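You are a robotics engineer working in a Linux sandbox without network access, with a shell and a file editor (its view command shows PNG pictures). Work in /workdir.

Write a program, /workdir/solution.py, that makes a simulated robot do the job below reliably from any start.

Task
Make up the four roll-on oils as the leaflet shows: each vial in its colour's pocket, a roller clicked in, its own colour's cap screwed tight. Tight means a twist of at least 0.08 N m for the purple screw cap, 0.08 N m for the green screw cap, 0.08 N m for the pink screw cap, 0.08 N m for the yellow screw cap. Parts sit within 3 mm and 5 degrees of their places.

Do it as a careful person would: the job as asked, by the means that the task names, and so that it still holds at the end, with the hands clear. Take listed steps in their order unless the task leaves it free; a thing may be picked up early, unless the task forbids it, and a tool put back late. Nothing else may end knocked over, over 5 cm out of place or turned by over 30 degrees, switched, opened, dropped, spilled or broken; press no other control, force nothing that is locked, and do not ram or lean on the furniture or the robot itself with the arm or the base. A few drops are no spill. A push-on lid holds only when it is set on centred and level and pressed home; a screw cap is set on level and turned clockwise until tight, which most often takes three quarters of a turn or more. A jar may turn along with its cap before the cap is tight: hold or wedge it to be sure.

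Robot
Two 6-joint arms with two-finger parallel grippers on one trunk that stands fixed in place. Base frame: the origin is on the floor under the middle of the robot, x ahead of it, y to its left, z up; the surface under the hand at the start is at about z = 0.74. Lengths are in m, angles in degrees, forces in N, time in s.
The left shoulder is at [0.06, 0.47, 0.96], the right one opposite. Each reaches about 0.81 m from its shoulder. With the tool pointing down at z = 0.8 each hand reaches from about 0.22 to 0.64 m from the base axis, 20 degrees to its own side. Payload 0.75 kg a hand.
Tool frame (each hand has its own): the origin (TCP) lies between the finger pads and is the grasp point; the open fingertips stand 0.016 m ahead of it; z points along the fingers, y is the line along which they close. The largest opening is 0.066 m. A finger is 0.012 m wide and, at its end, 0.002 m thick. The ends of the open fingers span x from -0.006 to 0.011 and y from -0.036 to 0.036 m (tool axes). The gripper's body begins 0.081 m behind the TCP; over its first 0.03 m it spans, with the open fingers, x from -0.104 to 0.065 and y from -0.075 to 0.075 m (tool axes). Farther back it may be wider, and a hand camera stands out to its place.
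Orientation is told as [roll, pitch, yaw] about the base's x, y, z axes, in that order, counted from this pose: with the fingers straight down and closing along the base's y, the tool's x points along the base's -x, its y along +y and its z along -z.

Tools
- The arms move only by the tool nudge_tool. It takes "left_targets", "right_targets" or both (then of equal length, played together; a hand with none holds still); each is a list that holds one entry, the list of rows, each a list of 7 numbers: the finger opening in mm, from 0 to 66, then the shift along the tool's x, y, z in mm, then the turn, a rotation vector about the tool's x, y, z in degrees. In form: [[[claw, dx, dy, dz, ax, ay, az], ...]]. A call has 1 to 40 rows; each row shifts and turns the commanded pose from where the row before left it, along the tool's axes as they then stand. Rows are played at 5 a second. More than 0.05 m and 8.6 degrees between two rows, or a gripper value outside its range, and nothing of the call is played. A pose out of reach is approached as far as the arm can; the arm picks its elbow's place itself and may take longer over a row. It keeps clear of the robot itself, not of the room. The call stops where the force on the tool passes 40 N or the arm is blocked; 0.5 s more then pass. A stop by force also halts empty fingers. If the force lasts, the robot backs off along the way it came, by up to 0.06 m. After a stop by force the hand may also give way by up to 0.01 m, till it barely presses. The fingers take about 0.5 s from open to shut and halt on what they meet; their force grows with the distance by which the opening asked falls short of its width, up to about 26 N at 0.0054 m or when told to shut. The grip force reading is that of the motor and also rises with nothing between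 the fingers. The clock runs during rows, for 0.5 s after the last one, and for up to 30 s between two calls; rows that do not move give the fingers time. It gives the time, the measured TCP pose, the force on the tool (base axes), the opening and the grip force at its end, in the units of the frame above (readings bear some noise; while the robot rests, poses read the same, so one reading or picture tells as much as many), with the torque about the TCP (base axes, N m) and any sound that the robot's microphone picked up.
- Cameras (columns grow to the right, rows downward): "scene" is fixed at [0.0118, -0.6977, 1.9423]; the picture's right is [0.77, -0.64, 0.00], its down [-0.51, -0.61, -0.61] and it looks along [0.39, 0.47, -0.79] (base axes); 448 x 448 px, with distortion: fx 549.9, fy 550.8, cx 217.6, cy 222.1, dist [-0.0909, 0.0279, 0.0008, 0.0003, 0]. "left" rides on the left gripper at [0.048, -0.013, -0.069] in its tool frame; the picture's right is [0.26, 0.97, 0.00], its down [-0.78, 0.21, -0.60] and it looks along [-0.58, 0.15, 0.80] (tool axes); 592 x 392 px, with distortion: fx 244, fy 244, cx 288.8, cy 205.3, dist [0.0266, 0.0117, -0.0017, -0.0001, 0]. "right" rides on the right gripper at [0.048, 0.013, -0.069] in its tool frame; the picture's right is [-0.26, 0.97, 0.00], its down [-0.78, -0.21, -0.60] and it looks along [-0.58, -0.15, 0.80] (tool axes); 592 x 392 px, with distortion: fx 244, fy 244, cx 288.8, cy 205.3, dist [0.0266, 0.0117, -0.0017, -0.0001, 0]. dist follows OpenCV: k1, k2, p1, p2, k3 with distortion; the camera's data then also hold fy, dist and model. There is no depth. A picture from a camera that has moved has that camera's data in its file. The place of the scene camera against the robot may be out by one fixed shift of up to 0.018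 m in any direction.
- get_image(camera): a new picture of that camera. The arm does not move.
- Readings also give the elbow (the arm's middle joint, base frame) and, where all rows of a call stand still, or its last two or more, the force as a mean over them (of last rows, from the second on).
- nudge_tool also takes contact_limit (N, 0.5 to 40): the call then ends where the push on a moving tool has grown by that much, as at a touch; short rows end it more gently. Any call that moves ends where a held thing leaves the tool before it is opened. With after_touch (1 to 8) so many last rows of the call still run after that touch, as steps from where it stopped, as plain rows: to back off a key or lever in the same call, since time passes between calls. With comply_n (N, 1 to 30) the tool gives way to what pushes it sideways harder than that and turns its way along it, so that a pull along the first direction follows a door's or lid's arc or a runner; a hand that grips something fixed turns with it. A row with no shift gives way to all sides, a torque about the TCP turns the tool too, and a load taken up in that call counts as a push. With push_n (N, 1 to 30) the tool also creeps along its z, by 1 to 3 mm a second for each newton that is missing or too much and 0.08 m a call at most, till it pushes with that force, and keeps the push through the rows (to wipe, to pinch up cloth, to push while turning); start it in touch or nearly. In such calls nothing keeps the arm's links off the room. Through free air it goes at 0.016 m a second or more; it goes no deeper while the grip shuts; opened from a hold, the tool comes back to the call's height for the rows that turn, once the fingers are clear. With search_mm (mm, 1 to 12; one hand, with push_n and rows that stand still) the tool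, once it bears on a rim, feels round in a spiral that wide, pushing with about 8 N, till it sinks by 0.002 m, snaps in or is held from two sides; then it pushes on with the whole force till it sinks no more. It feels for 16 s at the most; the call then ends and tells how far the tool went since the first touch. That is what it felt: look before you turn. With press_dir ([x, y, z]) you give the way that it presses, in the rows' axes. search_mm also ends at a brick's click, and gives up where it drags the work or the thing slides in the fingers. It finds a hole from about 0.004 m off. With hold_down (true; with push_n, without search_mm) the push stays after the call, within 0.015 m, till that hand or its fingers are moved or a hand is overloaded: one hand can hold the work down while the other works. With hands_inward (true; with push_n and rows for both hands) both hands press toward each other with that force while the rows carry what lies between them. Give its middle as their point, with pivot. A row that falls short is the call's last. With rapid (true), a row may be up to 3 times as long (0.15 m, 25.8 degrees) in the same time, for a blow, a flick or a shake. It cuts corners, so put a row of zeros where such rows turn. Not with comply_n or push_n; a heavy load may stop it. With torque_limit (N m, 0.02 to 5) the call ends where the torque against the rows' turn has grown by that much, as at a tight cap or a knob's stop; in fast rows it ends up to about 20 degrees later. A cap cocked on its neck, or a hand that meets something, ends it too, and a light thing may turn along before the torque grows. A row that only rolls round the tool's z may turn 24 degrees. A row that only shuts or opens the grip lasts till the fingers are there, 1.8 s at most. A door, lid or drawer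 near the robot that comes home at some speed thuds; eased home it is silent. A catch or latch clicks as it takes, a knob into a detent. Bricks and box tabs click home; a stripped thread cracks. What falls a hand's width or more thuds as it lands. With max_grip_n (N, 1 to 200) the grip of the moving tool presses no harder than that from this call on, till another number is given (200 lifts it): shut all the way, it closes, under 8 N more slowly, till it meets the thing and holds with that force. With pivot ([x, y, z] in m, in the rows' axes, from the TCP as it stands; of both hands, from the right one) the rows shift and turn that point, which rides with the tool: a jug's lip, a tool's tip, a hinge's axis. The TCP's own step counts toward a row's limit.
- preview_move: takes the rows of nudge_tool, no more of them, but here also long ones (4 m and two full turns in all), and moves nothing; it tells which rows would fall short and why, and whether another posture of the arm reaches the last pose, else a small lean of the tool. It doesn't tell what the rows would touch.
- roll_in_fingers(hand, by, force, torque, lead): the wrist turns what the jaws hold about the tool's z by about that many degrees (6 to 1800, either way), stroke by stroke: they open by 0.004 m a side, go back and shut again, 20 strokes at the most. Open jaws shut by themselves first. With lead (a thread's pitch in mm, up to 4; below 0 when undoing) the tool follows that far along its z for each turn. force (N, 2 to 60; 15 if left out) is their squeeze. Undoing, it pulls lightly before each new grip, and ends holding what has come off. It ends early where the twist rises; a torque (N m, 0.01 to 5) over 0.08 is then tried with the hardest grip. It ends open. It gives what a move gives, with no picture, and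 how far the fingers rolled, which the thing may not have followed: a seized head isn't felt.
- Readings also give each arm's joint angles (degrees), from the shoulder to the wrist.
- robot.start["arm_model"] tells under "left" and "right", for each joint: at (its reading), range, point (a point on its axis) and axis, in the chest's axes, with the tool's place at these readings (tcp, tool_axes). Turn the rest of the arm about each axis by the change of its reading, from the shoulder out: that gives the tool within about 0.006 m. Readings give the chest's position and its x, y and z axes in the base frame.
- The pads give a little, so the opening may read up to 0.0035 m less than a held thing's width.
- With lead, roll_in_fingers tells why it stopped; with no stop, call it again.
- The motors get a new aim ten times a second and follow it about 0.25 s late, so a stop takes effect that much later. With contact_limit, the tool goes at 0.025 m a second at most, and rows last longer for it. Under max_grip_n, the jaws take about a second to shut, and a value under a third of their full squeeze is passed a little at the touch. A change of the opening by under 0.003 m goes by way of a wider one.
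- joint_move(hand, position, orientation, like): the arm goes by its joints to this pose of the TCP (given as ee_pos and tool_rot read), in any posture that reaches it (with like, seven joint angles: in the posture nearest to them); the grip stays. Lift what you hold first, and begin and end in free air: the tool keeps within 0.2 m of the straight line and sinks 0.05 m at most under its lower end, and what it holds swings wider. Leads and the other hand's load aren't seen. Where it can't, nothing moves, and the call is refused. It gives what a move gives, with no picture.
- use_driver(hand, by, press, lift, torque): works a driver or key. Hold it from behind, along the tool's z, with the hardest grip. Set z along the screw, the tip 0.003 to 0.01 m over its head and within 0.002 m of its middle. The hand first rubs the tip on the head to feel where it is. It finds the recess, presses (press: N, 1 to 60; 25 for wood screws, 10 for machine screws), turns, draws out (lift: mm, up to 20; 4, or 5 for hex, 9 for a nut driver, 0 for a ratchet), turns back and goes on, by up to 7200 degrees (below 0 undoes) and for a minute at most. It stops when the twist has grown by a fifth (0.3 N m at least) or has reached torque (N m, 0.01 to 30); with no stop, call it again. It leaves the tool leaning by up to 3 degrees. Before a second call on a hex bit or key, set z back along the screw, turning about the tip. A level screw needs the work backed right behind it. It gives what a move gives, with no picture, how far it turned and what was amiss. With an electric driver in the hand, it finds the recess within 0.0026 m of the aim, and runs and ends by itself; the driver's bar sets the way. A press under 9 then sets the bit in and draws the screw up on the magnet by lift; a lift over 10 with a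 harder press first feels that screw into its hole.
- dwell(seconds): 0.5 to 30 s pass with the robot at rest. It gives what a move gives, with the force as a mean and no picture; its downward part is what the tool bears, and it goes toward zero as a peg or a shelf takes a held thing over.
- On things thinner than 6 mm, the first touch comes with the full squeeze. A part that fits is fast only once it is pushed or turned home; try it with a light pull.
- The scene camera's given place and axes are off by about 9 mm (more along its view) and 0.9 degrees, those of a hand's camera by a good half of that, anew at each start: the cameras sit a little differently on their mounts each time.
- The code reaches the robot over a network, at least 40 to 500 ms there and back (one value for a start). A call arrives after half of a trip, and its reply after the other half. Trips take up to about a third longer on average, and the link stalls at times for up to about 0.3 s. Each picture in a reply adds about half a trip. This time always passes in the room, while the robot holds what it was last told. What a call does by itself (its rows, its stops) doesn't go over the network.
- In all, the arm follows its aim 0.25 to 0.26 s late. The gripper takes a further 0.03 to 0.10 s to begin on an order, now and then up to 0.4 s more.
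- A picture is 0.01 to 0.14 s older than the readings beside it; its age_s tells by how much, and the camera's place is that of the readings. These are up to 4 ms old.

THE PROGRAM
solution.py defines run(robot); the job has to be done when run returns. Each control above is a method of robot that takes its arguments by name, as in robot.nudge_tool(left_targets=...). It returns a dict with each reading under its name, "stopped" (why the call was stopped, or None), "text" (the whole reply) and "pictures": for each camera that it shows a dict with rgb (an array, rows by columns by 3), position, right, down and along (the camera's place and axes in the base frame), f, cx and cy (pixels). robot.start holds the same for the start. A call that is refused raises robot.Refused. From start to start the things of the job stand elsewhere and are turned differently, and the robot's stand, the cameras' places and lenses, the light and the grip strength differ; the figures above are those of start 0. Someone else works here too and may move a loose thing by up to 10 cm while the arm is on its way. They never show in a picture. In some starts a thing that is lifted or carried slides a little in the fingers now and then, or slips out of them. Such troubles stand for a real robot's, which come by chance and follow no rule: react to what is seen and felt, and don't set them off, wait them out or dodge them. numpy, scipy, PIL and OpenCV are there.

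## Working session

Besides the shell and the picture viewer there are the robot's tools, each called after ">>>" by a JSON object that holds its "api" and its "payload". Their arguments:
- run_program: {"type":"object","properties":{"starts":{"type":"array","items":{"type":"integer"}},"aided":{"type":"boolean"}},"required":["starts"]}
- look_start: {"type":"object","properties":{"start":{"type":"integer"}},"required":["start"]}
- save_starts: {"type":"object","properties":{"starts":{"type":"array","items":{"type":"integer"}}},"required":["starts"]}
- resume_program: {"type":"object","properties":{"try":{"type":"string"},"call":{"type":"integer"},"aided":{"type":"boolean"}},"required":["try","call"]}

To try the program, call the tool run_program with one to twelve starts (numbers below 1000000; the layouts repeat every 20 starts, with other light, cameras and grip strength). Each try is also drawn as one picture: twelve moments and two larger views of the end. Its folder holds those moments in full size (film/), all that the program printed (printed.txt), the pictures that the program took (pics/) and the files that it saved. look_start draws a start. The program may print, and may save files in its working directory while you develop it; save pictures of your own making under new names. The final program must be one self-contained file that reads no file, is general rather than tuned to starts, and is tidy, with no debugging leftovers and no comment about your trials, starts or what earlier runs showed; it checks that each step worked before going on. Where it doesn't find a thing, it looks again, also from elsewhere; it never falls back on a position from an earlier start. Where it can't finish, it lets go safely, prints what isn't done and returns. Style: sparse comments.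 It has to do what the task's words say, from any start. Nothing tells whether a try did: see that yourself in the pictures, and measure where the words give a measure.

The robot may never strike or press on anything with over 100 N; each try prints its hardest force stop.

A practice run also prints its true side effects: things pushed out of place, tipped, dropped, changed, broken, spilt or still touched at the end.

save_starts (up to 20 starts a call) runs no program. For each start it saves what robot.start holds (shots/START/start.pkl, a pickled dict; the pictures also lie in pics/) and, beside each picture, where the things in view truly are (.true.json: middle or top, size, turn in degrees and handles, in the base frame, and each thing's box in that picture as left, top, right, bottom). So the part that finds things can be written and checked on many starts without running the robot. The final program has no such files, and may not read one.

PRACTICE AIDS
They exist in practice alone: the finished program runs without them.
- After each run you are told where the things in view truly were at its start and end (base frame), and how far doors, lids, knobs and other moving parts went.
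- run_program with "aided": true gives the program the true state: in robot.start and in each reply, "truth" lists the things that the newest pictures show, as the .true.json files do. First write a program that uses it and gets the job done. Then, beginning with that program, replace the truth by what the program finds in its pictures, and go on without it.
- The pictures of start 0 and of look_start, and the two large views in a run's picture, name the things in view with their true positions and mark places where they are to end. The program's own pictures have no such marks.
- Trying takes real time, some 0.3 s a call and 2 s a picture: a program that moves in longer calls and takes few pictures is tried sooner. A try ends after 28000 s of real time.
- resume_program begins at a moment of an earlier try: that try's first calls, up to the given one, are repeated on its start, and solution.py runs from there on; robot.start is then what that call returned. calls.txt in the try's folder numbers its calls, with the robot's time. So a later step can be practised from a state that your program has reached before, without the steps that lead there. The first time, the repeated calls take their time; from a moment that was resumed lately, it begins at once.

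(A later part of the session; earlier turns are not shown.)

```bash
cd /workdir && cat dev/p3_view.py
```

```text
# ---------------------------------------------------------------- pictures

class Lens:
    def __init__(self, picture):
        self.focal = np.array([picture["f"], picture.get("fy", picture["f"])])
        self.centre = np.array([picture["cx"], picture["cy"]])
        self.dist = np.array(picture.get("dist", np.zeros(5)), float)

    def project(self, points):
        x, y = np.moveaxis(np.clip(points[..., :2] / np.maximum(points[..., 2:], 1e-4), -9, 9), -1, 0)
        k1, k2, p1, p2, k3 = self.dist
        r2 = x * x + y * y
        gain = 1 + r2 * (k1 + r2 * (k2 + r2 * k3))
        return np.stack([x * gain + 2 * p1 * x * y + p2 * (r2 + 2 * x * x),
                         y * gain + 2 * p2 * x * y + p1 * (r2 + 2 * y * y)], -1) * self.focal + self.centre

    def slopes(self, points):
        at = self.project(points)
        return at, np.stack([self.project(points + d * 1e-5) - at for d in (X, Y, Z)], -1) / 1e-5


def sample(image, at):
    flat = at.reshape(-1, 2).astype(np.float32)
    padded = np.vstack([flat, np.zeros((-len(flat) % 256, 2), np.float32)]).reshape(-1, 256, 2)
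    values = cv2.remap(image, padded, None, cv2.INTER_LINEAR, borderMode=cv2.BORDER_REPLICATE)
    return values.reshape(-1, *image.shape[2:])[:len(flat)].reshape(*at.shape[:-1], *image.shape[2:])


def camera_pose(picture):
    u, _, v = np.linalg.svd(np.stack([picture["right"], picture["down"], picture["along"]], 1))
    return pose(picture["position"], u @ v)


def spread(shift, height, tilt, yaw):
    """Standard deviations of a pose (mm, degrees) as an information matrix."""
    return np.diag(np.r_[np.array([shift, shift, height]) * MM, np.array([tilt, tilt, yaw]) * DEG] ** -2.0)


LOOSE = spread(15, 15, 8, 15)
HUES = {"purple": (280, 32), "green": (125, 45), "pink": (343, 22), "yellow": (50, 16)}


def tint(rgb, colour):
    """How much each pixel looks like this colour, from 0 to 1."""
    if colour == "white":
        return rgb.min(-1) / (rgb.max(-1) + 10)
    hue, saturation, value = np.moveaxis(cv2.cvtColor(rgb / 255, cv2.COLOR_RGB2HSV), 2, 0)
    middle, width = HUES[colour]
    bounds = {"pink": (0.08, 0.2, 0.55, 0.75), "yellow": (0.55, 0.8, 2, 3)}.get(colour, (0.12, 0.3, 2, 3))
    return (np.exp(-(wrap(hue - middle, 360) / width) ** 4) * np.interp(saturation, bounds, [0, 1, 1, 0])
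            * np.interp(value, [0.1, 0.22], [0, 1])).astype(np.float32)


class Fit:
    def __init__(self, T, hits, seen, information):
        self.pose, self.hits, self.seen, self.information = T, hits, seen, information
        self.share = hits / max(seen, 1)

    def good(self, hits, share):
        return self.hits >= hits and self.share >= share


class View:
    """A hand camera's picture. All places are in the base frame as the calibrated arm sees it."""
    EDGE_NOISE = 0.7

    def __init__(self, arm, picture, joints, opening):
        self.arm, self.joints, self.opening = arm, joints, opening
        self.lens = Lens(picture)
        self.image = cv2.GaussianBlur(picture["rgb"].astype(np.float32) * arm.white, (0, 0), 0.7)
        self.size = np.array(self.image.shape[1::-1])

    @property
    def tool(self):
        return self.arm.true_pose(self.joints)

    @property
    def camera(self):
        return self.tool @ self.arm.mount

    def project(self, points):
        return self.lens.project(apply(inv(self.camera), points))

    def in_hand(self, held, shifts, turns):
        """Standard deviations along and about the tool's axes (mm, degrees) as information on a held thing's pose."""
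        R = self.tool[:3, :3]
        A = np.block([[R, -R @ skew(held[:3, 3])], [np.zeros((3, 3)), R]]) * np.r_[np.array(shifts) * MM, np.radians(turns)]
        return np.linalg.inv(A @ A.T)

    def mask(self, covers=()):
        """Where the fingers, or the solids of these (shape, pose) pairs, hide the scene."""
        mask = np.zeros(self.image.shape[:2], np.uint8)
        to_camera = inv(self.arm.mount)
        clouds = []
        for side in (-1, 1):
            near, far, root, back, brace = finger_corners(self.opening, side)
            knuckle = np.array([[21, 0, -28], [21, 0, -50], [-20, 0, -60]]) * MM + Y * side * (self.opening / 2 + 8 * MM)
            clouds += [apply(to_camera, [near, far, far + (root - far) * 1.4, near + (back - near) * 1.6, brace]),
                       apply(to_camera, np.vstack([knuckle, knuckle + Y * side * 50 * MM]))]
        clouds += [apply(inv(self.camera) @ T, s) for shape, T in covers for s in shape.solids]
        for cloud in clouds:
            cloud = cloud[cloud[:, 2] > 5 * MM]
            if len(cloud) > 2:
                cloud[:, :2] = np.clip(cloud[:, :2], -1.6 * cloud[:, 2:], 1.6 * cloud[:, 2:])
                cv2.fillConvexPoly(mask, cv2.convexHull(self.lens.project(cloud).round().astype(np.int32)), 1)
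        return cv2.dilate(mask, np.ones((5, 5), np.uint8))

    def free(self, at, mask):
        inside = ((at > 2) & (at < self.size - 3)).all(-1)
        pixel = np.clip(at, 0, self.size - 1).round().astype(int)
        return inside & (mask[pixel[..., 1], pixel[..., 0]] == 0)

    def match(self, model, T, radius, mask):
        """Seeks each model edge across its picture. T takes the model to the camera."""
        points, R = apply(T, model[:, :3]), T[:3, :3]
        at, slopes = self.lens.slopes(points)
        along = unit(np.einsum("nij,nj->ni", slopes, model[:, 3:6] @ R.T))
        normal = along[:, ::-1] * [-1, 1]
        normal *= np.sign(np.einsum("ni,nij,nj->n", normal, slopes, model[:, 6:9] @ R.T) + 1e-12)[:, None]
        seen = self.free(at, mask) & (points[:, 2] > 15 * MM)
        steps = np.arange(-radius - 1, radius + 1.01, 0.5)
        across = at[:, None] + steps[:, None] * normal[:, None]
        profile = sum(sample(self.image, across + k * along[:, None]) for k in (-1, 0, 1)) / 3
        change, steps = profile[:, 2:] - profile[:, :-2], steps[1:-1]
        size, expected = np.linalg.norm(change, axis=2), np.einsum("nsc,nc->ns", change, model[:, 9:])
        strength = size * np.clip(np.where(model[:, 9:].any(1)[:, None], 3 * expected / (size + 1e-6), 1), 0, 1)
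        peak = (strength[:, 1:-1] >= strength[:, 2:]) & (strength[:, 1:-1] > strength[:, :-2])
        peak &= self.free(across[:, 2:-2], mask)
        best = (peak * np.sqrt(strength[:, 1:-1]) * np.exp(-0.5 * (steps[1:-1] / radius) ** 2)).argmax(1) + 1
        rows = np.arange(len(best))
        a, b, c = (strength[rows, best + k] for k in (-1, 0, 1))
        offset = steps[best] + 0.5 * np.clip(0.5 * (a - c) / np.minimum(a - 2 * b + c, -1e-6), -1, 1)
        found = seen & peak[rows, best - 1] & (b > 4)
        return offset, np.einsum("ni,nij->nj", normal, slopes), found, seen

    def fit(self, shape, guess, prior, mask, radii=(6, 4, 3, 2, 2), start=None, above=-1.0):
        """Fits a shape's pose to the picture's edges. Edges under the height above are hidden."""
        camera = self.camera
        T = guess if start is None else start
        for radius in radii:
            model = shape.edges(apply(inv(T), camera[:3, 3]))
            model = model[apply(T, model[:, :3])[:, 2] > above]
            if len(model) < 6:
                return Fit(guess, 0, 0, np.zeros((6, 6)))
            offset, slope, found, seen = self.match(model, inv(camera) @ T, radius, mask)
            slope = slope[found] @ camera[:3, :3].T
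            J = np.hstack([slope, np.cross(model[found, :3] @ T[:3, :3].T, slope)])
            step, back, offset = np.zeros(6), gap(T, guess), offset[found]
            for width in (2.0, 1.0, 1.0, 1.0):
                weight = 1 / (1 + ((offset - J @ step) / (width * max(0.5, radius / 4))) ** 2) / self.EDGE_NOISE ** 2
                information = J.T @ (J * weight[:, None])
                step = np.linalg.solve(information + prior, J.T @ (weight * offset) + prior @ back)
            T = stepped(T, step)
        return Fit(T, int((np.abs(offset - J @ step) < 0.8).sum()), int(seen.sum()), information)

    def search(self, shape, guess, scatter, prior, mask, tries=6, above=-1.0, enough=0.85):
        """The best fit from several beginnings round the guess."""
        distance = np.linalg.norm(guess[:3, 3] - self.camera[:3, 3])
        widest = min(30, max(5, shape.size * self.lens.focal[0] / max(distance, 0.05)))
        radii = [*np.geomspace(widest, 2, int(np.log(widest / 2) / 0.38) + 2).round(), 2]
        steps = np.random.default_rng(0).normal(size=(tries, 6)) @ np.linalg.cholesky(np.linalg.inv(scatter)).T
        best = Fit(guess, 0, 0, np.zeros((6, 6)))
        for step in [np.zeros(6), *steps]:
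            fit = self.fit(shape, guess, prior, mask, radii, stepped(guess, step), above)
            if fit.hits * fit.share > best.hits * best.share:
                best = fit
            if best.good(25, enough):
                break
        return best

    def spots(self, colour, height, radius, mask, count=4):
        """Places at this height over the table where the picture has blobs of that colour and size."""
        cell = 2 * MM
        grid = np.stack([*np.meshgrid(np.arange(0.15, 0.72, cell), np.arange(-0.7, 0.6, cell))], -1)
        grid = np.dstack([grid, np.full(grid.shape[:2], height)])
        local = apply(inv(self.camera), grid)
        at = self.lens.project(local)
        free = (self.free(at, mask) & (local[..., 2] > 0.03) & (local[..., 2] < 0.45)).astype(np.float32)
        plane = sample(tint(self.image, colour), at) * free
        inner, outer = (cv2.GaussianBlur(plane, (0, 0), k * radius / cell)
                        / (cv2.GaussianBlur(free, (0, 0), k * radius / cell) + 0.05) for k in (0.7, 1.8))
        score = (inner - outer) * free
        peaks = np.argwhere((score == cv2.dilate(score, np.ones((9, 9), np.uint8))) & (score > 0.04))
        return [grid[i, j] for i, j in sorted(peaks, key=lambda ij: -score[tuple(ij)])[:count]]

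    def median(self, points, mask):
        at = self.project(points)
        at = at[self.free(at, mask)]
        return np.median(sample(self.image, at), 0) if len(at) > 3 else None

    def colour_of(self, shape, T, mask):
        rgb = self.median(apply(T, shape.paint(apply(inv(T), self.camera[:3, 3]))), mask)
        if rgb is None:
            return None
        hue, saturation, _ = cv2.cvtColor(np.float32([[rgb / 255]]), cv2.COLOR_RGB2HSV)[0, 0]
        colour = min(COLOURS, key=lambda c: abs(wrap(hue - HUES[c][0], 360)) / HUES[c][1] ** 0.5)
        return colour if saturation > (0.55 if colour == "yellow" else 0.15) else None


def calibrate_mount(views, nominal):
    """The camera's true pose on the hand, from where it sees the fingers at several openings."""
    prior = spread(6, 6, 0.7, 0.7)
    best = (0, nominal)
    for dx in (0, -5, 5, -10, 10):
        for dy in (0, -4, 4, -8, 8):
            mount, slack = shifted(nominal, np.array([dx, dy, 0]) * MM), np.zeros(len(views))
            for radius in (12, 8, 5, 3, 2, 2):
                rows, offsets, count = [], [], 0
                for k, view in enumerate(views):
                    model = finger_edges(view.opening + slack[k])
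                    clear = np.zeros(view.image.shape[:2], np.uint8)
                    offset, slope, found, seen = view.match(model, inv(mount), radius, clear)
                    slope = slope @ mount[:3, :3].T
                    widen = np.outer(slope[:, 1] * np.sign(model[:, 1]) / 2, np.eye(len(views))[k])
                    rows.append(np.hstack([-slope, -np.cross(model[:, :3] - mount[:3, 3], slope), widen])[found])
                    offsets.append(offset[found])
                    count += seen.sum()
                J, offset = np.vstack(rows), np.concatenate(offsets)
                held = np.diag(np.r_[np.diag(prior), np.full(len(views), (0.12 * MM) ** -2)])
                step = np.zeros(J.shape[1])
                for _ in range(4):
                    weight = 1 / (1 + ((offset - J @ step) / max(0.4, radius / 4)) ** 2) / 0.4 ** 2
                    step = np.linalg.solve(J.T @ (J * weight[:, None]) + held,
                                           J.T @ (weight * offset) + held @ np.r_[gap(mount, nominal), -slack])
                mount, slack = stepped(mount, step[:6]), slack + step[6:]
            share = (np.abs(offset - J @ step) < 0.7).sum() / count
            if share > best[0]:
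                best = (share, mount)
            if share > 0.9:
                return best
    return best
```

```bash
cd /workdir && cat dev/p4_arm.py
```

```text
# ---------------------------------------------------------------- arms

JOINTS = [0, 1, 3, 4, 5, 6]
OPEN = 66 * MM
WRIST_LENGTH, WRIST_REACH = 0.2, 0.595


class Chain:
    """Kinematics of one arm in the frame of its readings."""

    def __init__(self, start, side):
        model, chest = start["arm_model"][side], np.array(start["chest position"])
        self.at = np.radians(model["at"])[JOINTS]
        self.limits = np.radians(model["range"])[JOINTS]
        self.points = np.array(model["point"])[JOINTS] + chest
        self.axes = unit(np.array(model["axis"])[JOINTS])
        u, _, v = np.linalg.svd(np.array(model["tool_axes"]).T)
        self.tool = pose(model["tcp"] + chest, u @ v)
        self.shoulder = self.points[1]

    def forward(self, joints):
        R, t, axes, points = np.eye(3), np.zeros(3), [], []
        for axis, point, angle in zip(self.axes, self.points, joints - self.at):
            axes.append(R @ axis)
            points.append(R @ point + t)
            turn = rot(axis * angle)
            R, t = R @ turn, t + R @ (point - turn @ point)
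        T = pose(t, R) @ self.tool
        return T, np.vstack([np.cross(axes, T[:3, 3] - points).T, np.transpose(axes)])

    def solve(self, T, joints):
        for _ in range(50):
            now, J = self.forward(joints)
            miss = gap(now, T)
            if np.abs(miss).max() < 2e-6:
                return joints
            step = np.linalg.solve(J.T @ J + 1e-7 * np.eye(6), J.T @ miss)
            joints = joints + step * min(1, 0.3 / np.abs(step).max())
        return None


class Arm:
    """One arm with its hand camera. Its poses are true ones, as far as the pictures have calibrated it."""
    STIFFNESS = np.array([160, 205, 340, 65, 180, 30])

    def __init__(self, robot, side):
        self.robot, self.side = robot, side
        self.chain = Chain(robot.start, side)
        self.offsets, self.doubt = np.zeros(6), np.diag(np.radians([1.0, 0.8, 1.0, 2.5, 2.5, 2.5]) ** 2)
        self.calibrated_at = self.chain.at
        self.bias = np.zeros(6)
        self.white = np.ones(3, np.float32)
        self.grip, self.command, self.sounds = OPEN, None, ""
        self.read(robot.start)
        self.given_mount = inv(self.chain.forward(self.joints)[0]) @ camera_pose(robot.start["pictures"][side])
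        self.mount = self.given_mount

    def read(self, reply):
        self.reply = reply
        R = Rotation.from_euler("xyz", self.reading("tool_rot"), degrees=True).as_matrix() @ DOWN
        coarse = np.radians(self.reading("joint angles"))[JOINTS]
        fine = self.chain.solve(pose(self.reading("ee_pos"), R), coarse)
        self.joints = coarse if fine is None else fine
        self.opening = float(self.reading("opening"))
        self.sounds += str(reply.get("heard") or "")
        return reply

    def reading(self, name):
        return np.array(self.reply[f"{self.side}_{name}"])

    def true_pose(self, joints):
        return self.chain.forward(joints + self.offsets)[0]

    @property
    def pose(self):
        return self.true_pose(self.joints)

    def joints_for(self, T, near):
        joints = self.chain.solve(T, near + self.offsets)
        if joints is None or np.abs(joints - self.offsets - near).max() > 1:
            raise Trouble(f"the {self.side} arm cannot reach {np.round(T[:3, 3], 3)}")
        return joints - self.offsets

    def spare_reach(self, T):
        return WRIST_REACH - np.linalg.norm(apply(T, -Z * WRIST_LENGTH) - self.chain.shoulder)

    def facing(self, p):
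        return heading(p - self.chain.shoulder)

    def look(self):
        picture = self.robot.get_image(camera=self.side)["pictures"][self.side]
        joints = self.chain.solve(camera_pose(picture) @ inv(self.given_mount), self.joints)
        self.joints = self.joints if joints is None else joints
        return View(self, picture, self.joints, self.opening)

    def levelling(self, joints, p):
        """How the seen height and tilt of a thing at p follow the joint offsets."""
        moved = np.abs(joints - self.calibrated_at).sum()
        self.doubt = self.doubt + np.diag(np.radians([0.1, 0.1, 0.1, 0.4, 0.4, 0.4]) ** 2) * moved
        self.calibrated_at = joints
        T, J = self.chain.forward(joints + self.offsets)
        return np.vstack([J[2] + np.cross(J[3:].T, p - T[:3, 3])[:, 2], J[3], J[4]])

    def prior(self, view, p, shift, height, tilt, yaw):
        """What is known beforehand of the seen pose of a thing that stands at p."""
        H = self.levelling(view.joints, p)
        covariance = np.linalg.inv(spread(shift, height, tilt, yaw))
        covariance[2:5, 2:5] += H @ self.doubt @ H.T
        return np.linalg.inv(covariance)

    def calibrate(self, view, fit, height, noise):
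        """Updates the joint offsets from a thing that stands upright at this height. Gives its corrected pose."""
        H, before = self.levelling(view.joints, fit.pose[:3, 3]), view.tool
        miss = np.r_[height - fit.pose[2, 3], np.cross(fit.pose[:3, 2], Z)[:2]]
        R = (np.linalg.inv(fit.information + LOOSE) + np.linalg.inv(noise))[2:5, 2:5]
        gain = self.doubt @ H.T @ np.linalg.inv(H @ self.doubt @ H.T + R)
        note("   calibrate", self.side, "miss", show3(miss), "sd", show3(np.sqrt(np.diag(H @ self.doubt @ H.T))), show3(np.sqrt(np.diag(R))), "offsets", np.degrees(self.offsets + gain @ miss))
        self.offsets = self.offsets + gain @ miss
        self.doubt = self.doubt - gain @ H @ self.doubt
        return view.tool @ inv(before) @ fit.pose

    def command_for(self, joints, way=0, force=np.zeros(3)):
        """The joints are springs with friction: the command leads them by their sag, drag and load."""
        J = self.chain.forward(joints)[1]
        lever = -J[2, 1]
        sag = np.radians([0, -2.82 * lever, -0.47, 0.03, 0.07, 0])
        drag = np.radians([0.12, 0.7 + lever, 0.43, 0.13, 0.23, 0.18])
        return joints + self.bias + sag + way * drag + J[:3].T @ force / self.STIFFNESS

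    def resync(self):
        """Makes the commanded pose known: rows count from it, and no reading tells it."""
        self.bias = np.zeros(6)
        T = self.chain.forward(self.command_for(self.joints))[0]
        angles = Rotation.from_matrix(T[:3, :3] @ DOWN).as_euler("xyz", degrees=True)
        self.read(self.robot.joint_move(hand=self.side, position=T[:3, 3].tolist(), orientation=angles.tolist(),
                                        like=self.reading("joint angles").tolist()))
        self.command = T

    def nudge(self, rows):
        stopped = self.read(self.robot.nudge_tool(**{self.side + "_targets": [rows]}))["stopped"]
        note("sound", self.reply.get("heard"), truths(self), level=1 if self.reply.get("heard") else 9)
        if stopped:
            note("STOPPED", self.side, stopped, truths(self))
            self.resync()
            raise Trouble(f"the {self.side} arm was stopped: {stopped}")

    def play(self, commands):
        """Plays one row for each of these joint commands."""
        rows = []
        for joints in commands:
            step = gap(self.command, self.chain.forward(joints)[0])
            count = int(max(np.linalg.norm(step[:3]) / 0.048, np.linalg.norm(step[3:]) / (8.3 * DEG))) + 1
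            for _ in range(count):
                row = np.r_[step[:3] @ self.command[:3, :3] / MM, step[3:] @ self.command[:3, :3] / DEG] / count
                rows.append([self.grip / MM, *row.round(4).tolist()])
                self.command = stepped(self.command, step / count)
        for first in range(0, len(rows), 40):
            self.nudge(rows[first:first + 40])

    def follow(self, path, force=np.zeros(3)):
        """The commands that take the joints along a path, and the way in which each goes at its end."""
        way, commands = np.zeros(6), []
        for before, joints in zip(path, path[1:]):
            way = np.where(np.abs(joints - before) > 0.004 * DEG, np.sign(joints - before), way)
            if not commands:
                commands.append(self.command_for(before, way, force))
            commands.append(self.command_for(joints, way, force))
        return commands + commands[-1:] * 2, way

    def path(self, stops, pace):
        """Joints along straight lines through these poses, a row apart, gently begun and ended."""
        poses = [self.pose, *stops]
        steps = [gap(a, b) for a, b in zip(poses, poses[1:])]
        ends = np.cumsum([0] + [max(np.linalg.norm(s[:3]), np.linalg.norm(s[3:]) * 0.25, 1e-9) for s in steps])
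        count = int(np.ceil(1.3 * ends[-1] / pace))
        share = np.arange(1, count + 1) / count
        path = [self.joints]
        for at in (share - 0.5 * np.sin(2 * np.pi * share) / (2 * np.pi)) * ends[-1]:
            k = min(np.searchsorted(ends, at), len(steps)) - 1
            T = stepped(poses[k], steps[k] * np.interp(at, ends[k:k + 2], [0, 1]))
            path.append(self.joints_for(T, path[-1]))
        return path

    def move(self, *stops, pace=30 * MM, learn=True):
        path = self.path(stops, pace)
        commands, way = self.follow(path)
        self.play(commands + [self.command_for(path[-1])])
        miss = path[-1] - self.joints
        note("move", self.side, "miss", show(gap(stops[-1], self.pose)), np.degrees(miss), way, np.degrees(self.bias), level=2)
        if learn:
            self.bias = np.clip(self.bias + 0.3 * miss * min(1, 0.5 * DEG / np.abs(miss).max()), -DEG, DEG)

    def settle(self, *stops, pace=30 * MM, within=0.8 * MM, ready=False):
        if not ready:
            self.move(*stops, pace=pace)
        for _ in range(4):
            miss = gap(self.pose, stops[-1])
            if max(np.linalg.norm(miss[:2]), abs(miss[2]), np.linalg.norm(miss[3:]) * 0.06) < within:
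                break
            self.move(stops[-1], pace=5 * MM)

    def haul(self, stops):
        """Moves against a level drag, which it learns from how far it falls short."""
        force = 8 * unit((stops[-1] - self.pose)[:3, 3] * [1, 1, 0])
        for T in stops:
            path = self.path([T], 12 * MM)
            self.play(self.follow(path, force)[0])
            J = self.chain.forward(self.joints)[1][:2]
            force[:2] += 0.7 * np.linalg.solve(J @ (J / self.STIFFNESS).T, gap(self.pose, T)[:2])
            force *= min(1, 18 / np.linalg.norm(force))
            note("haul", show(gap(T, self.pose)), force, self.reading("contact_force"))
        self.relax(4)

    def press(self, force, depth=0.0, rows=5):
        """Presses straight down from where the hand is. What gives way is followed for this depth."""
        joints = self.joints_for(shifted(self.pose, -Z * depth), self.joints)
        start = self.chain.solve(self.command, self.joints)
        end = self.command_for(joints, force=-Z * force)
        self.play([*np.linspace(start, end, rows + 1)[1:], end, end, end])

    def relax(self, rows=2):
        self.play([self.command_for(self.joints)] * rows)

    def set_grip(self, opening, rows=4):
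        self.grip = opening
        self.nudge([[opening / MM] + [0] * 6] * rows)

    def twist(self, angle):
        """Turns the last joint alone and gives the torque against it."""
        self.nudge([[self.grip / MM, 0, 0, 0, 0, 0, angle / DEG / 2]] * 2)
        self.command = self.command @ pose(R=rot(Z * angle))
        return -self.reading("torque") @ self.pose[:3, 2]
```

```bash
cd /workdir && cat dev/p5_job.py
```

```text
# ---------------------------------------------------------------- the job

FINGERTIP = np.array([3.7, 0, 15]) * MM
VIAL_TILT, ROLLER_TILT = 25 * DEG, 10 * DEG
SAFE_HEIGHT = 0.895
STROKE, TORQUE = 260 * DEG, 0.16
AREAS = {"block": (0.57, -0.07), "vials": (0.575, 0.25), "rollers": (0.6, -0.39), "caps": (0.54, -0.39)}
ROUND_ABOUT = [(0, 0), (-0.05, 0.1), (-0.05, -0.1), (-0.16, 0), (0.05, 0), (-0.2, 0.14), (-0.2, -0.14)]
RESTS = {"left": hand_pose([0.38, 0.33, 0.95], -20 * DEG), "right": hand_pose([0.38, -0.36, 0.95], 15 * DEG)}


def aimed(p, yaw, tilt, point=np.zeros(3)):
    """The hand's pose that has this point of the tool frame at p."""
    return hand_pose(p, yaw, tilt) @ pose(-point)


def backed(T, distance):
    return T @ pose(-Z * distance)


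def raised(T, z):
    return shifted(T, Z * (z - T[2, 3]))


def lifted(T):
    return raised(T, max(T[2, 3], SAFE_HEIGHT))


def apart(A, B):
    return np.linalg.norm(A[:2, 3] - B[:2, 3])


def levelled(T, z):
    return upright([T[0, 3], T[1, 3], z], heading(T[:3, 0]))


def turned_near(T, yaw):
    """The same square thing, with its x on the face nearest to that heading."""
    return upright(T[:3, 3], yaw + wrap(heading(T[:3, 0]) - yaw, np.pi / 2))


def dragged(block, point, goal):
    """Where the block ends when this point of it is pulled straight to the goal."""
    centre, yaw = block[:3, 3], heading(block[:3, 0])
    for left in range(20, 0, -1):
        lever = rot(Z * yaw) @ point
        pull = (goal - centre - lever) * [1, 1, 0] / left
        slide = (0.1 ** 2 * pull + lever * (lever @ pull)) / (0.1 ** 2 + lever @ lever)
        centre, yaw = centre + slide, yaw + (lever[0] * slide[1] - lever[1] * slide[0]) / 0.1 ** 2
    return upright(centre, yaw)


class Job:
    def __init__(self, robot):
        self.robot = robot
        self.left, self.right = Arm(robot, "left"), Arm(robot, "right")
        self.block = self.origin = None
        self.vials, self.rollers, self.capped, self.caps = set(), set(), set(), set()

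    # ------------------------------------------------------------ seeing

    def wake(self, arm):
        arm.resync()
        self.rest(arm)
        best = (0, arm.mount)
        for shift in (0, 0.05, -0.05):
            arm.move(shifted(RESTS[arm.side], X * shift))
            views = []
            for opening in (42 * MM, OPEN):
                arm.set_grip(opening)
                views.append(arm.look())
            best = max(best, calibrate_mount(views, arm.given_mount), key=lambda found: found[0])
            if best[0] > 0.8:
                break
        note("mount", arm.side, best[0], show(gap(arm.given_mount, best[1])))
        arm.mount = best[1]

    def rest(self, arm):
        arm.move(lifted(arm.pose), RESTS[arm.side])

    def seat(self, colour):
        return self.block @ pose(POCKETS[colour] - Z * POCKET_DEPTH)

    def fitted_parts(self, block):
        parts = ((VIAL, self.vials, 0), (ROLLER, self.rollers, VIAL_HEIGHT), (CAP, self.capped, CAP_SEAT))
        return [(shape, block @ pose(POCKETS[c] + Z * (height - POCKET_DEPTH)))
                for shape, colours, height in parts for c in colours]

    def stand(self, view, shape, fit, height, noise, mask, above=-1.0):
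        """Calibrates the arm on an upright thing and gives that thing's pose."""
        free = view.fit(shape, fit.pose, LOOSE, mask, (2, 2), above=above)
        T = view.arm.calibrate(view, free, height, noise)
        return view.fit(shape, levelled(T, height), noise, mask, (2, 2), T, above).pose

    def block_guesses(self, view, mask):
        guesses = []
        for height, offset in ((BLOCK_TOP, LABEL), (BLOCK_TOP + 18 * MM, np.zeros(3))):
            spots = {c: view.spots(c, height, 12 * MM, mask) for c in COLOURS}
            for first, second in itertools.combinations(COLOURS, 2):
                span = np.linalg.norm(POCKETS[second] - POCKETS[first])
                for a, b in itertools.product(spots[first], spots[second]):
                    if abs(np.linalg.norm(b - a) - span) < 0.012 + 0.1 * span:
                        T = upright((a + b) / 2, heading(b - a)) @ pose(-(POCKETS[first] + POCKETS[second]) / 2 - offset)
                        misses = [min([np.linalg.norm(p - apply(T, POCKETS[c] + offset)) for p in spots[c]] + [0.02])
                                  for c in COLOURS]
                        guesses.append((sum(misses), levelled(T, BLOCK_TOP)))
            if not self.vials:
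                break
        return [T for _, T in sorted(guesses, key=lambda guess: guess[0])[:5]]

    def see_block(self, view, held=()):
        """Finds the block in a picture, where it was or anywhere else."""
        arm, best = view.arm, (0.75, None, None)
        for fresh in (False, True):
            guesses = self.block_guesses(view, view.mask(held)) if fresh else [self.block] * (self.block is not None)
            for guess in guesses:
                mask = view.mask([*held, *self.fitted_parts(guess)])
                scatter, prior = (arm.prior(view, guess[:3, 3], k * 4, 1, 0.5, k * 2) for k in (1, 4))
                fit = view.search(BLOCK, guess, scatter, prior, mask, 6, enough=0.88)
                note("  block", fresh, fit.hits, fit.seen, show(gap(guess, fit.pose)))
                if fit.good(50 if fresh else 36, best[0]):
                    best = (fit.share, fit, mask)
                if best[0] > 0.86:
                    break
            if best[0] > 0.86:
                break
        _, fit, mask = best
        if fit is None:
            mark(view, "no block", [], view.mask(held))
            return None
        self.block = levelled(self.stand(view, BLOCK, fit, BLOCK_TOP, spread(20, 0.3, 0.1, 20), mask), BLOCK_TOP)
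        mark(view, "block", [(BLOCK, self.block)], mask)
        grey = view.median(apply(self.block, np.linspace([-0.1, 0.028, 0], [0.1, 0.028, 0], 40)), mask)
        if grey is not None and not held and 30 < grey.min() and grey.max() < 235:
            arm.white = (arm.white * grey.mean() / grey).astype(np.float32)
        return self.block

    def see_vial(self, view, colour, known=None):
        arm, mask = view.arm, view.mask(self.fitted_parts(self.block))
        guesses = [] if known is None else [known]
        for p in view.spots(colour, BOARD + 38 * MM, 13 * MM, mask, 3):
            away = unit((p - view.camera[:3, 3]) * [1, 1, 0])
            guesses += [upright(np.r_[(p + away * 10 * MM)[:2], BOARD], yaw * DEG) for yaw in (0, 30, 60)]
        best = None
        for guess in guesses:
            p = guess[:3, 3]
            fit = view.search(VIAL, guess, arm.prior(view, p, 3, 1, 0.5, 5), arm.prior(view, p, 15, 3, 0.5, 20), mask, 4)
            if fit.good(45, 0.6) and view.colour_of(VIAL, fit.pose, mask) == colour:
                if best is None or fit.hits * fit.share > best.hits * best.share:
                    best = fit
                if best.good(60, 0.75):
                    break
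        if best is None:
            mark(view, "no vial " + colour, [], mask)
            return None
        T = self.stand(view, VIAL, best, BOARD, spread(20, 1.5, 0.5, 20), mask)
        note("  vial", colour, best.hits, best.seen, T[:3, 3] * 1000, heading(T[:3, 0]) / DEG)
        mark(view, "vial " + colour, [(VIAL, T)], mask)
        return turned_near(T, arm.facing(T[:3, 3]))

    def see_round(self, view, shape, colour, height, known=None):
        arm, mask = view.arm, view.mask(self.fitted_parts(self.block))
        middle = shape.solids[-1][:, 2].max() * 0.6
        spots = view.spots(colour, height + middle, shape.solids[0][:, 0].max(), mask, 8)
        found = []
        for p in ([] if known is None else [known[:3, 3]]) + spots:
            guess = upright(np.r_[p[:2], height])
            fit = view.search(shape, guess, arm.prior(view, p, 2, 1, 0.5, 1), arm.prior(view, p, 10, 2, 0.5, 1), mask, 3)
            note("   round", colour, p * 1000, fit.hits, fit.seen, show(gap(guess, fit.pose)))
            if fit.good(25, 0.75) and (colour == "white" or view.colour_of(shape, fit.pose, mask) == colour):
                found.append(fit)
                if known is not None:
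                    break
        mark(view, colour, [(shape, f.pose) for f in found], mask)
        if not found:
            return None
        if shape is CAP:
            T = self.stand(view, CAP, found[0], height, spread(20, 1.5, 1, 1), mask)
        else:
            T = max(found, key=lambda f: f.pose[1, 3]).pose
            T = view.fit(shape, levelled(T, height), spread(10, 0.7, 0.3, 1), mask, (2, 2), T).pose
        return upright(np.r_[T[:2, 3], height], arm.facing(T[:3, 3]))

    def see_held(self, view, shape, held, above=-1.0):
        """Where the thing sits in the fingers now."""
        if view.opening < 8 * MM:
            raise Trouble("the part has slipped out")
        mask = view.mask()
        scatter, prior = view.in_hand(held, (2, 0.3, 2), (1, 4, 1)), view.in_hand(held, (4, 1, 4), (2, 10, 2))
        fit = view.search(shape, view.tool @ held, scatter, prior, mask, 8, above)
        note("  held", fit.hits, fit.seen, show(gap(held, inv(view.tool) @ fit.pose)), view.opening, truths(view.arm))
        mark(view, "held", [(shape, fit.pose)], mask)
        return inv(view.tool) @ fit.pose if shape is VIAL else held

    def see_seated(self, view, colour, held=()):
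        """The vial in its pocket, where it has a little play."""
        seat, mask = self.seat(colour), view.mask(held)
        fit = view.fit(VIAL, seat, spread(0.5, 0.3, 0.3, 1), mask, (3, 2, 2), above=BLOCK_TOP + 1 * MM)
        note("  neck", fit.hits, fit.seen, show(gap(seat, fit.pose)))
        mark(view, "neck", [(VIAL, fit.pose)], mask)
        return fit.pose

    def overview(self, arm, p, distance=0.16):
        """Takes a picture of this place on the table from a pose that the arm reaches."""
        for tilt in np.radians([12, 18, 24, 30, 36, 42, 48]):
            T = backed(hand_pose(p, arm.facing(p), tilt), distance)
            T = lifted(shifted(T, T[:3, 0] * 0.015))
            if arm.spare_reach(T) > 0.02:
                break
        while arm.spare_reach(T) < 0.01:
            T = shifted(T, 0.01 * unit((arm.chain.shoulder - p) * [1, 1, 0]))
        arm.move(lifted(arm.pose), T)
        return arm.look()

    def seek(self, arm, see, place, name):
        """Looks for a thing at this place, then round about it."""
        for offset in ROUND_ABOUT:
            p = np.r_[np.add(place, offset), BLOCK_TOP]
            found = see(self.overview(arm, p)) if p[0] > 0.27 else None
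            if found is not None:
                return found
        raise Trouble(f"the {name} is not to be seen")

    def find_block(self, arm):
        self.seek(arm, self.see_block, AREAS["block"] if self.block is None else self.block[:2, 3], "block")

    # ------------------------------------------------------------ fetching and carrying

    def close_in(self, arm, thing, see, grasp, backs):
        """Goes up to a thing in stages and looks at each, as it may have been moved."""
        for _ in range(4):
            arm.move(lifted(arm.pose), lifted(backed(grasp(thing), backs[0])), backed(grasp(thing), backs[0]))
            for back in backs:
                if back != backs[0]:
                    arm.move(backed(grasp(thing), back), pace=15 * MM)
                before, thing = thing, see(arm.look(), thing)
                if thing is None:
                    raise Trouble("the part is no longer where it was")
                if apart(before, thing) > 4 * MM + back / 8:
                    note("MOVED", show(gap(before, thing)))
                    break
            else:
                return thing
        raise Trouble("the part does not stay in one place")

    def take(self, arm, narrowest, widest):
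        origin = arm.pose
        arm.set_grip(0, 6)
        note("grip", arm.opening, arm.reading("gripper_force"), truths(arm))
        if not narrowest < arm.opening < widest:
            raise Trouble("the fingers have not closed on the part")
        self.origin = origin

    def carry(self, arm, shape, held, goal, heights):
        """Brings what is held to just over its goal, looking at both on the way down."""
        for _ in range(4):
            T = goal(None) @ pose([-0.035, 0, heights[0]]) @ inv(held)
            arm.move(lifted(arm.pose), lifted(T), T, pace=25 * MM)
            for height in heights:
                if height != heights[0]:
                    arm.move(shifted(aim, Z * height) @ inv(held), pace=8 * MM)
                view, before = arm.look(), self.block
                held = self.see_held(view, shape, held)
                if self.see_block(view, [(shape, view.tool @ held)]) is None:
                    self.regain_block(arm, shape, held)
                    break
                aim = goal(view, [(shape, view.tool @ held)])
                note("over", height, show(gap(shifted(aim, Z * height) @ inv(held), arm.pose)), truths(arm))
                if apart(before, self.block) > 5 * MM + height / 6:
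                    note("MOVED block", show(gap(before, self.block)))
                    break
            else:
                arm.settle(shifted(aim, Z * height) @ inv(held), pace=5 * MM, within=1 * MM, ready=True)
                return held, aim @ inv(held)
        raise Trouble("the block does not stay in one place")

    def regain_block(self, arm, shape, held):
        start = lifted(arm.pose)
        for offset in ((-0.08, 0, 0), (-0.08, 0.08, 0), (-0.08, -0.08, 0), (-0.16, 0, 0)):
            T = shifted(start, rot(Z * arm.facing(start[:3, 3])) @ offset)
            arm.move(lifted(arm.pose), T)
            view = arm.look()
            if self.see_block(view, [(shape, view.tool @ held)]) is not None:
                return
        raise Trouble("the block is not to be seen")

    def release(self, arm, opening):
        arm.relax()
        arm.set_grip(opening)
        self.origin = None

    def recover(self, arm):
        """Puts back what is still held and gets the hand clear."""
        arm.resync()
        if self.origin is not None and arm.opening > 8 * MM:
            arm.move(lifted(arm.pose), lifted(self.origin), shifted(self.origin, Z * 0.02), pace=20 * MM)
            arm.settle(shifted(self.origin, Z * 0.01), pace=5 * MM)
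            arm.move(self.origin, pace=4 * MM, learn=False)
        self.release(arm, max(arm.opening + 12 * MM, 30 * MM) if 8 * MM < arm.opening < 30 * MM else arm.opening)
        arm.move(backed(arm.pose, 0.04), lifted(backed(arm.pose, 0.04)), pace=15 * MM, learn=False)

    def attempt(self, arm, step, *args):
        for left in range(4, -1, -1):
            try:
                arm.resync()
                return step(*args)
            except Trouble as trouble:
                print(trouble)
                note("TROUBLE", step.__name__, args, trouble, truths(arm))
                self.recover(arm)
                if not left:
                    raise

    # ------------------------------------------------------------ the block

    def spare_room(self, block):
        """By how much a block that stands there is within reach for what is left to do."""
        spare = []
        for colour, pocket in POCKETS.items():
            p = apply(block, pocket)
            if colour not in self.vials:
                spare.append(self.left.spare_reach(hand_pose(p + Z * 0.06, heading(block[:3, 1]), VIAL_TILT)))
            spare.append(self.right.spare_reach(hand_pose(p + Z * 0.09, 0)))
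        return min(spare)

    def poking(self, p):
        arm = self.right
        poses = (aimed(p, arm.facing(p), tilt, FINGERTIP) for tilt in np.radians(np.arange(4, 41, 4)))
        return next((T for T in poses if min(arm.spare_reach(backed(T, 0.05)), arm.spare_reach(T)) > 0.012), None)

    def plan_drag(self):
        options = []
        for colour in [c for c in COLOURS if c not in self.vials]:
            start = apply(self.block, POCKETS[colour])
            if self.poking(start) is not None:
                for x, y in itertools.product(np.arange(0.24, 0.5, 0.01), np.arange(-0.2, 0.05, 0.01)):
                    goal = np.array([x, y, BLOCK_TOP])
                    end = dragged(self.block, POCKETS[colour], goal)
                    if apply(end, BLOCK.solids[0])[:, 0].min() > 0.212:
                        options.append((self.spare_room(end), colour, goal))
        return max(options, key=lambda option: option[0], default=(-1, None, None))

    def bring_block(self):
        """Slides the block by one of its pockets to where both arms can work on it."""
        arm = self.right
        arm.grip = OPEN
        self.find_block(arm)
        for _ in range(5):
            spare = self.spare_room(self.block)
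            note("block at", self.block[:2, 3], heading(self.block[:3, 0]) / DEG, "spare", spare)
            if spare > 0.035:
                return
            better, colour, goal = self.plan_drag()
            note("drag", better, colour, goal)
            if better < spare + 0.01:
                break
            start = apply(self.block, POCKETS[colour])
            arm.move(backed(self.poking(start), 0.05))
            if self.see_block(arm.look()) is None:
                self.find_block(arm)
                continue
            before, start = start, apply(self.block, POCKETS[colour])
            if np.linalg.norm(start - before) > 0.02 or self.poking(start) is None:
                continue
            arm.set_grip(0)
            arm.settle(backed(self.poking(start), 0.008), pace=10 * MM, within=1.5 * MM)
            start, goal = start - Z * 12 * MM, goal - Z * 12 * MM
            arm.move(self.poking(start), pace=5 * MM, learn=False)
            ahead = goal + unit(goal - start) * 8 * MM
            stops = np.linspace(start, ahead, int(np.linalg.norm(goal - start) / 0.04) + 2)[1:]
            arm.haul([self.poking(p) for p in [*stops, ahead]])
            self.block = dragged(self.block, POCKETS[colour], apply(arm.pose, FINGERTIP))
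            arm.move(backed(arm.pose, 0.05), pace=10 * MM, learn=False)
            arm.set_grip(OPEN)
            self.find_block(arm)
        if self.spare_room(self.block) < 0.005:
            raise Trouble("the block could not be brought within reach")

    # ------------------------------------------------------------ the vials

    def put_vial(self, colour):
        arm = self.left

        def see(view, known=None):
            return self.see_vial(view, colour, known)

        def grasp(vial):
            return aimed(apply(vial, Z * 41 * MM), heading(vial[:3, 0]), VIAL_TILT, np.array([3, 0, 8]) * MM)

        def goal(view, covers=()):
            return self.block @ pose(POCKETS[colour], rot(Z * np.pi / 2))

        arm.grip = 46 * MM
        vial = self.close_in(arm, self.seek(arm, see, AREAS["vials"], colour + " vial"), see, grasp, (0.07, 0.035))
        arm.settle(backed(grasp(vial), 0.02), grasp(vial), pace=8 * MM)
        held = inv(arm.pose) @ vial
        self.take(arm, 20 * MM, 26 * MM)
        arm.move(shifted(arm.pose, Z * 0.02), pace=8 * MM)
        held = self.see_held(arm.look(), VIAL, held)
        held, T = self.carry(arm, VIAL, held, goal, (0.06, 0.02, 0.005))
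        arm.move(shifted(T, -Z * POCKET_DEPTH), pace=3 * MM, learn=False)
        note("in", show(gap(shifted(T, -Z * POCKET_DEPTH), arm.pose)), arm.reading("contact_force"), truths(arm))
        view = arm.look()
        held = self.see_held(view, VIAL, held, BLOCK_TOP + 1 * MM)
        if (view.tool @ held)[2, 3] > BLOCK_TOP - 9 * MM:
            raise Trouble(f"the {colour} vial has not gone into its pocket")
        self.release(arm, 34 * MM)
        self.vials.add(colour)
        arm.move(backed(arm.pose, 0.06), pace=10 * MM)
        view = arm.look()
        self.see_block(view)
        fit = view.fit(VIAL, self.seat(colour), spread(3, 5, 2, 3), view.mask(), above=BLOCK_TOP + 1 * MM)
        note("seated", colour, fit.hits, fit.seen, show(gap(self.seat(colour), fit.pose)))
        mark(view, "seated", [(VIAL, fit.pose)], None)

    # ------------------------------------------------------------ rollers and caps

    def neck(self, colour, view, covers=()):
        p = apply(self.seat(colour) if view is None else self.see_seated(view, colour, covers), Z * VIAL_HEIGHT)
        return upright(p, self.right.facing(p))

    def put_roller(self, colour):
        arm = self.right

        def see(view, known=None):
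            return self.see_round(view, ROLLER, "white", BAR, known)

        def grasp(roller):
            return aimed(apply(roller, Z * 1.5 * MM), heading(roller[:3, 0]), ROLLER_TILT, FINGERTIP)

        arm.grip = 32 * MM
        roller = self.close_in(arm, self.seek(arm, see, AREAS["rollers"], "roller"), see, grasp, (0.05, 0.022))
        arm.settle(backed(grasp(roller), 0.008), pace=5 * MM)
        arm.move(shifted(grasp(roller), -Z * 3.5 * MM), pace=3 * MM, learn=False)
        note("touch", show(gap(grasp(roller), arm.pose)), arm.reading("contact_force"))
        arm.relax()
        view = arm.look()
        floor = apply(arm.pose, finger_corners(arm.opening, 1)[0])[2]
        roller = self.see_round(view, ROLLER, "white", floor, roller)
        if roller is None:
            raise Trouble("the roller is no longer where it was")
        held = inv(arm.pose) @ roller
        note("held", held[:3, 3] / MM, floor)
        held[1, 3] = 0
        self.take(arm, 11 * MM, 16 * MM)
        arm.move(shifted(arm.pose, Z * 0.02), pace=5 * MM)
        self.see_held(arm.look(), ROLLER, held)
        held, T = self.carry(arm, ROLLER, held, functools.partial(self.neck, colour), (0.045, 0.02, 0.013))
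        arm.sounds = ""
        arm.move(shifted(T, Z * 2 * MM), pace=2 * MM, learn=False)
        note("in", show(gap(T, arm.pose)), arm.reading("contact_force"), truths(arm))
        for force in (8, 14, 20):
            if "snap" not in arm.sounds:
                arm.press(force)
                note("press", force, show(gap(T, arm.pose)), arm.reading("mean force"), truths(arm))
        if "snap" not in arm.sounds:
            raise Trouble("the roller has not clicked in")
        self.release(arm, 30 * MM)
        self.rollers.add(colour)
        arm.move(shifted(arm.pose, Z * 0.025), pace=8 * MM, learn=False)
        note("roller in", truths(arm))

    def put_cap(self, colour):
        arm = self.right

        def see(view, known=None):
            return self.see_round(view, CAP, colour, BOARD, known)

        def grasp(cap):
            return hand_pose(apply(cap, Z * 25 * MM), heading(cap[:3, 0]))

        arm.grip = 46 * MM
        cap = self.close_in(arm, self.seek(arm, see, AREAS["caps"], colour + " cap"), see, grasp, (0.06, 0.03))
        arm.settle(grasp(cap), pace=5 * MM)
        cap = see(arm.look(), cap)
        if cap is None:
            raise Trouble("the cap is no longer where it was")
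        held = inv(arm.pose) @ cap
        held[1, 3] = 0
        self.take(arm, 19 * MM, 24 * MM)
        arm.move(shifted(arm.pose, Z * 0.02), pace=5 * MM)
        self.see_held(arm.look(), CAP, held)
        held, T = self.carry(arm, CAP, held, functools.partial(self.neck, colour), (0.045, 0.028, 0.017))
        arm.move(shifted(T, -Z * 6 * MM), pace=3 * MM, learn=False)
        note("on", show(gap(T, arm.pose)), arm.reading("contact_force"), truths(arm))
        self.release(arm, 40 * MM)
        self.capped.add(colour)

    def see_cap_on(self, view, colour):
        if self.see_block(view) is None:
            raise Trouble("the block is not to be seen")
        guess, mask = shifted(self.seat(colour), Z * CAP_SEAT), view.mask()
        fit = view.search(CAP, guess, spread(1, 3, 1, 1), spread(2, 5, 2, 1), mask)
        note("  cap on", fit.hits, fit.seen, show(gap(self.seat(colour), fit.pose))[:5], truths(view.arm))
        mark(view, "cap on", [(CAP, fit.pose)], mask)
        if not fit.good(30, 0.6):
            raise Trouble(f"the {colour} cap is not to be seen on its vial")
        return fit.pose

    def screw_cap(self, colour):
        arm = self.right
        cap = shifted(self.seat(colour), Z * CAP_SEAT)

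        def grasp(turn):
            return hand_pose(apply(cap, Z * 25 * MM), arm.facing(cap[:3, 3]) + turn)

        arm.grip = 40 * MM
        if apart(arm.pose, cap) > 6 * MM:
            arm.move(lifted(arm.pose), lifted(grasp(0)), shifted(grasp(0), Z * 0.035))
            cap = self.see_cap_on(arm.look(), colour)
        for _ in range(6):
            arm.move(grasp(0), grasp(STROKE / 2), pace=36 * MM, learn=False)
            cap = self.see_cap_on(arm.look(), colour)
            arm.settle(grasp(STROKE / 2), pace=5 * MM, within=0.7 * MM)
            arm.set_grip(0, 5)
            slack = (cap[2, 3] - self.seat(colour)[2, 3] - CAP_TIGHT) / PITCH * 2 * np.pi - 150 * DEG
            turned, torques = 0, [0, 0]
            while turned < STROKE and np.mean(torques[-2:]) < TORQUE:
                step = 4 * DEG if torques[-1] > TORQUE / 2 else 20 * DEG if turned < slack else 8 * DEG
                torques.append(arm.twist(step))
                turned += step
            note("stroke", turned / DEG, np.array(torques), arm.opening, truths(arm))
            self.release(arm, 40 * MM)
            if np.mean(torques[-2:]) >= TORQUE:
                arm.move(hand_pose(arm.pose[:3, 3] + Z * 0.02, arm.facing(cap[:3, 3])), pace=30 * MM, learn=False)
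                cap = self.see_cap_on(arm.look(), colour)
                self.caps.add(colour)
                return
        raise Trouble(f"the {colour} cap does not tighten")

    def do(self):
        self.wake(self.left)
        self.wake(self.right)
        self.attempt(self.right, self.bring_block)
        self.rest(self.right)
        note("checkpoint", checkpoint(self, "block"))
        self.attempt(self.left, self.find_block, self.left)
        for colour in ("yellow", "green", "purple", "pink"):
            self.attempt(self.left, self.put_vial, colour)
        self.rest(self.left)
        note("checkpoint", checkpoint(self, "vials"))
        self.attempt(self.right, self.find_block, self.right)
        for colour in COLOURS:
            self.attempt(self.right, self.put_roller, colour)
        note("checkpoint", checkpoint(self, "rollers"))
        for colour in COLOURS:
            self.attempt(self.right, self.put_cap, colour)
            self.attempt(self.right, self.screw_cap, colour)
        self.rest(self.right)


def run(robot):
    Job(robot).do()
```

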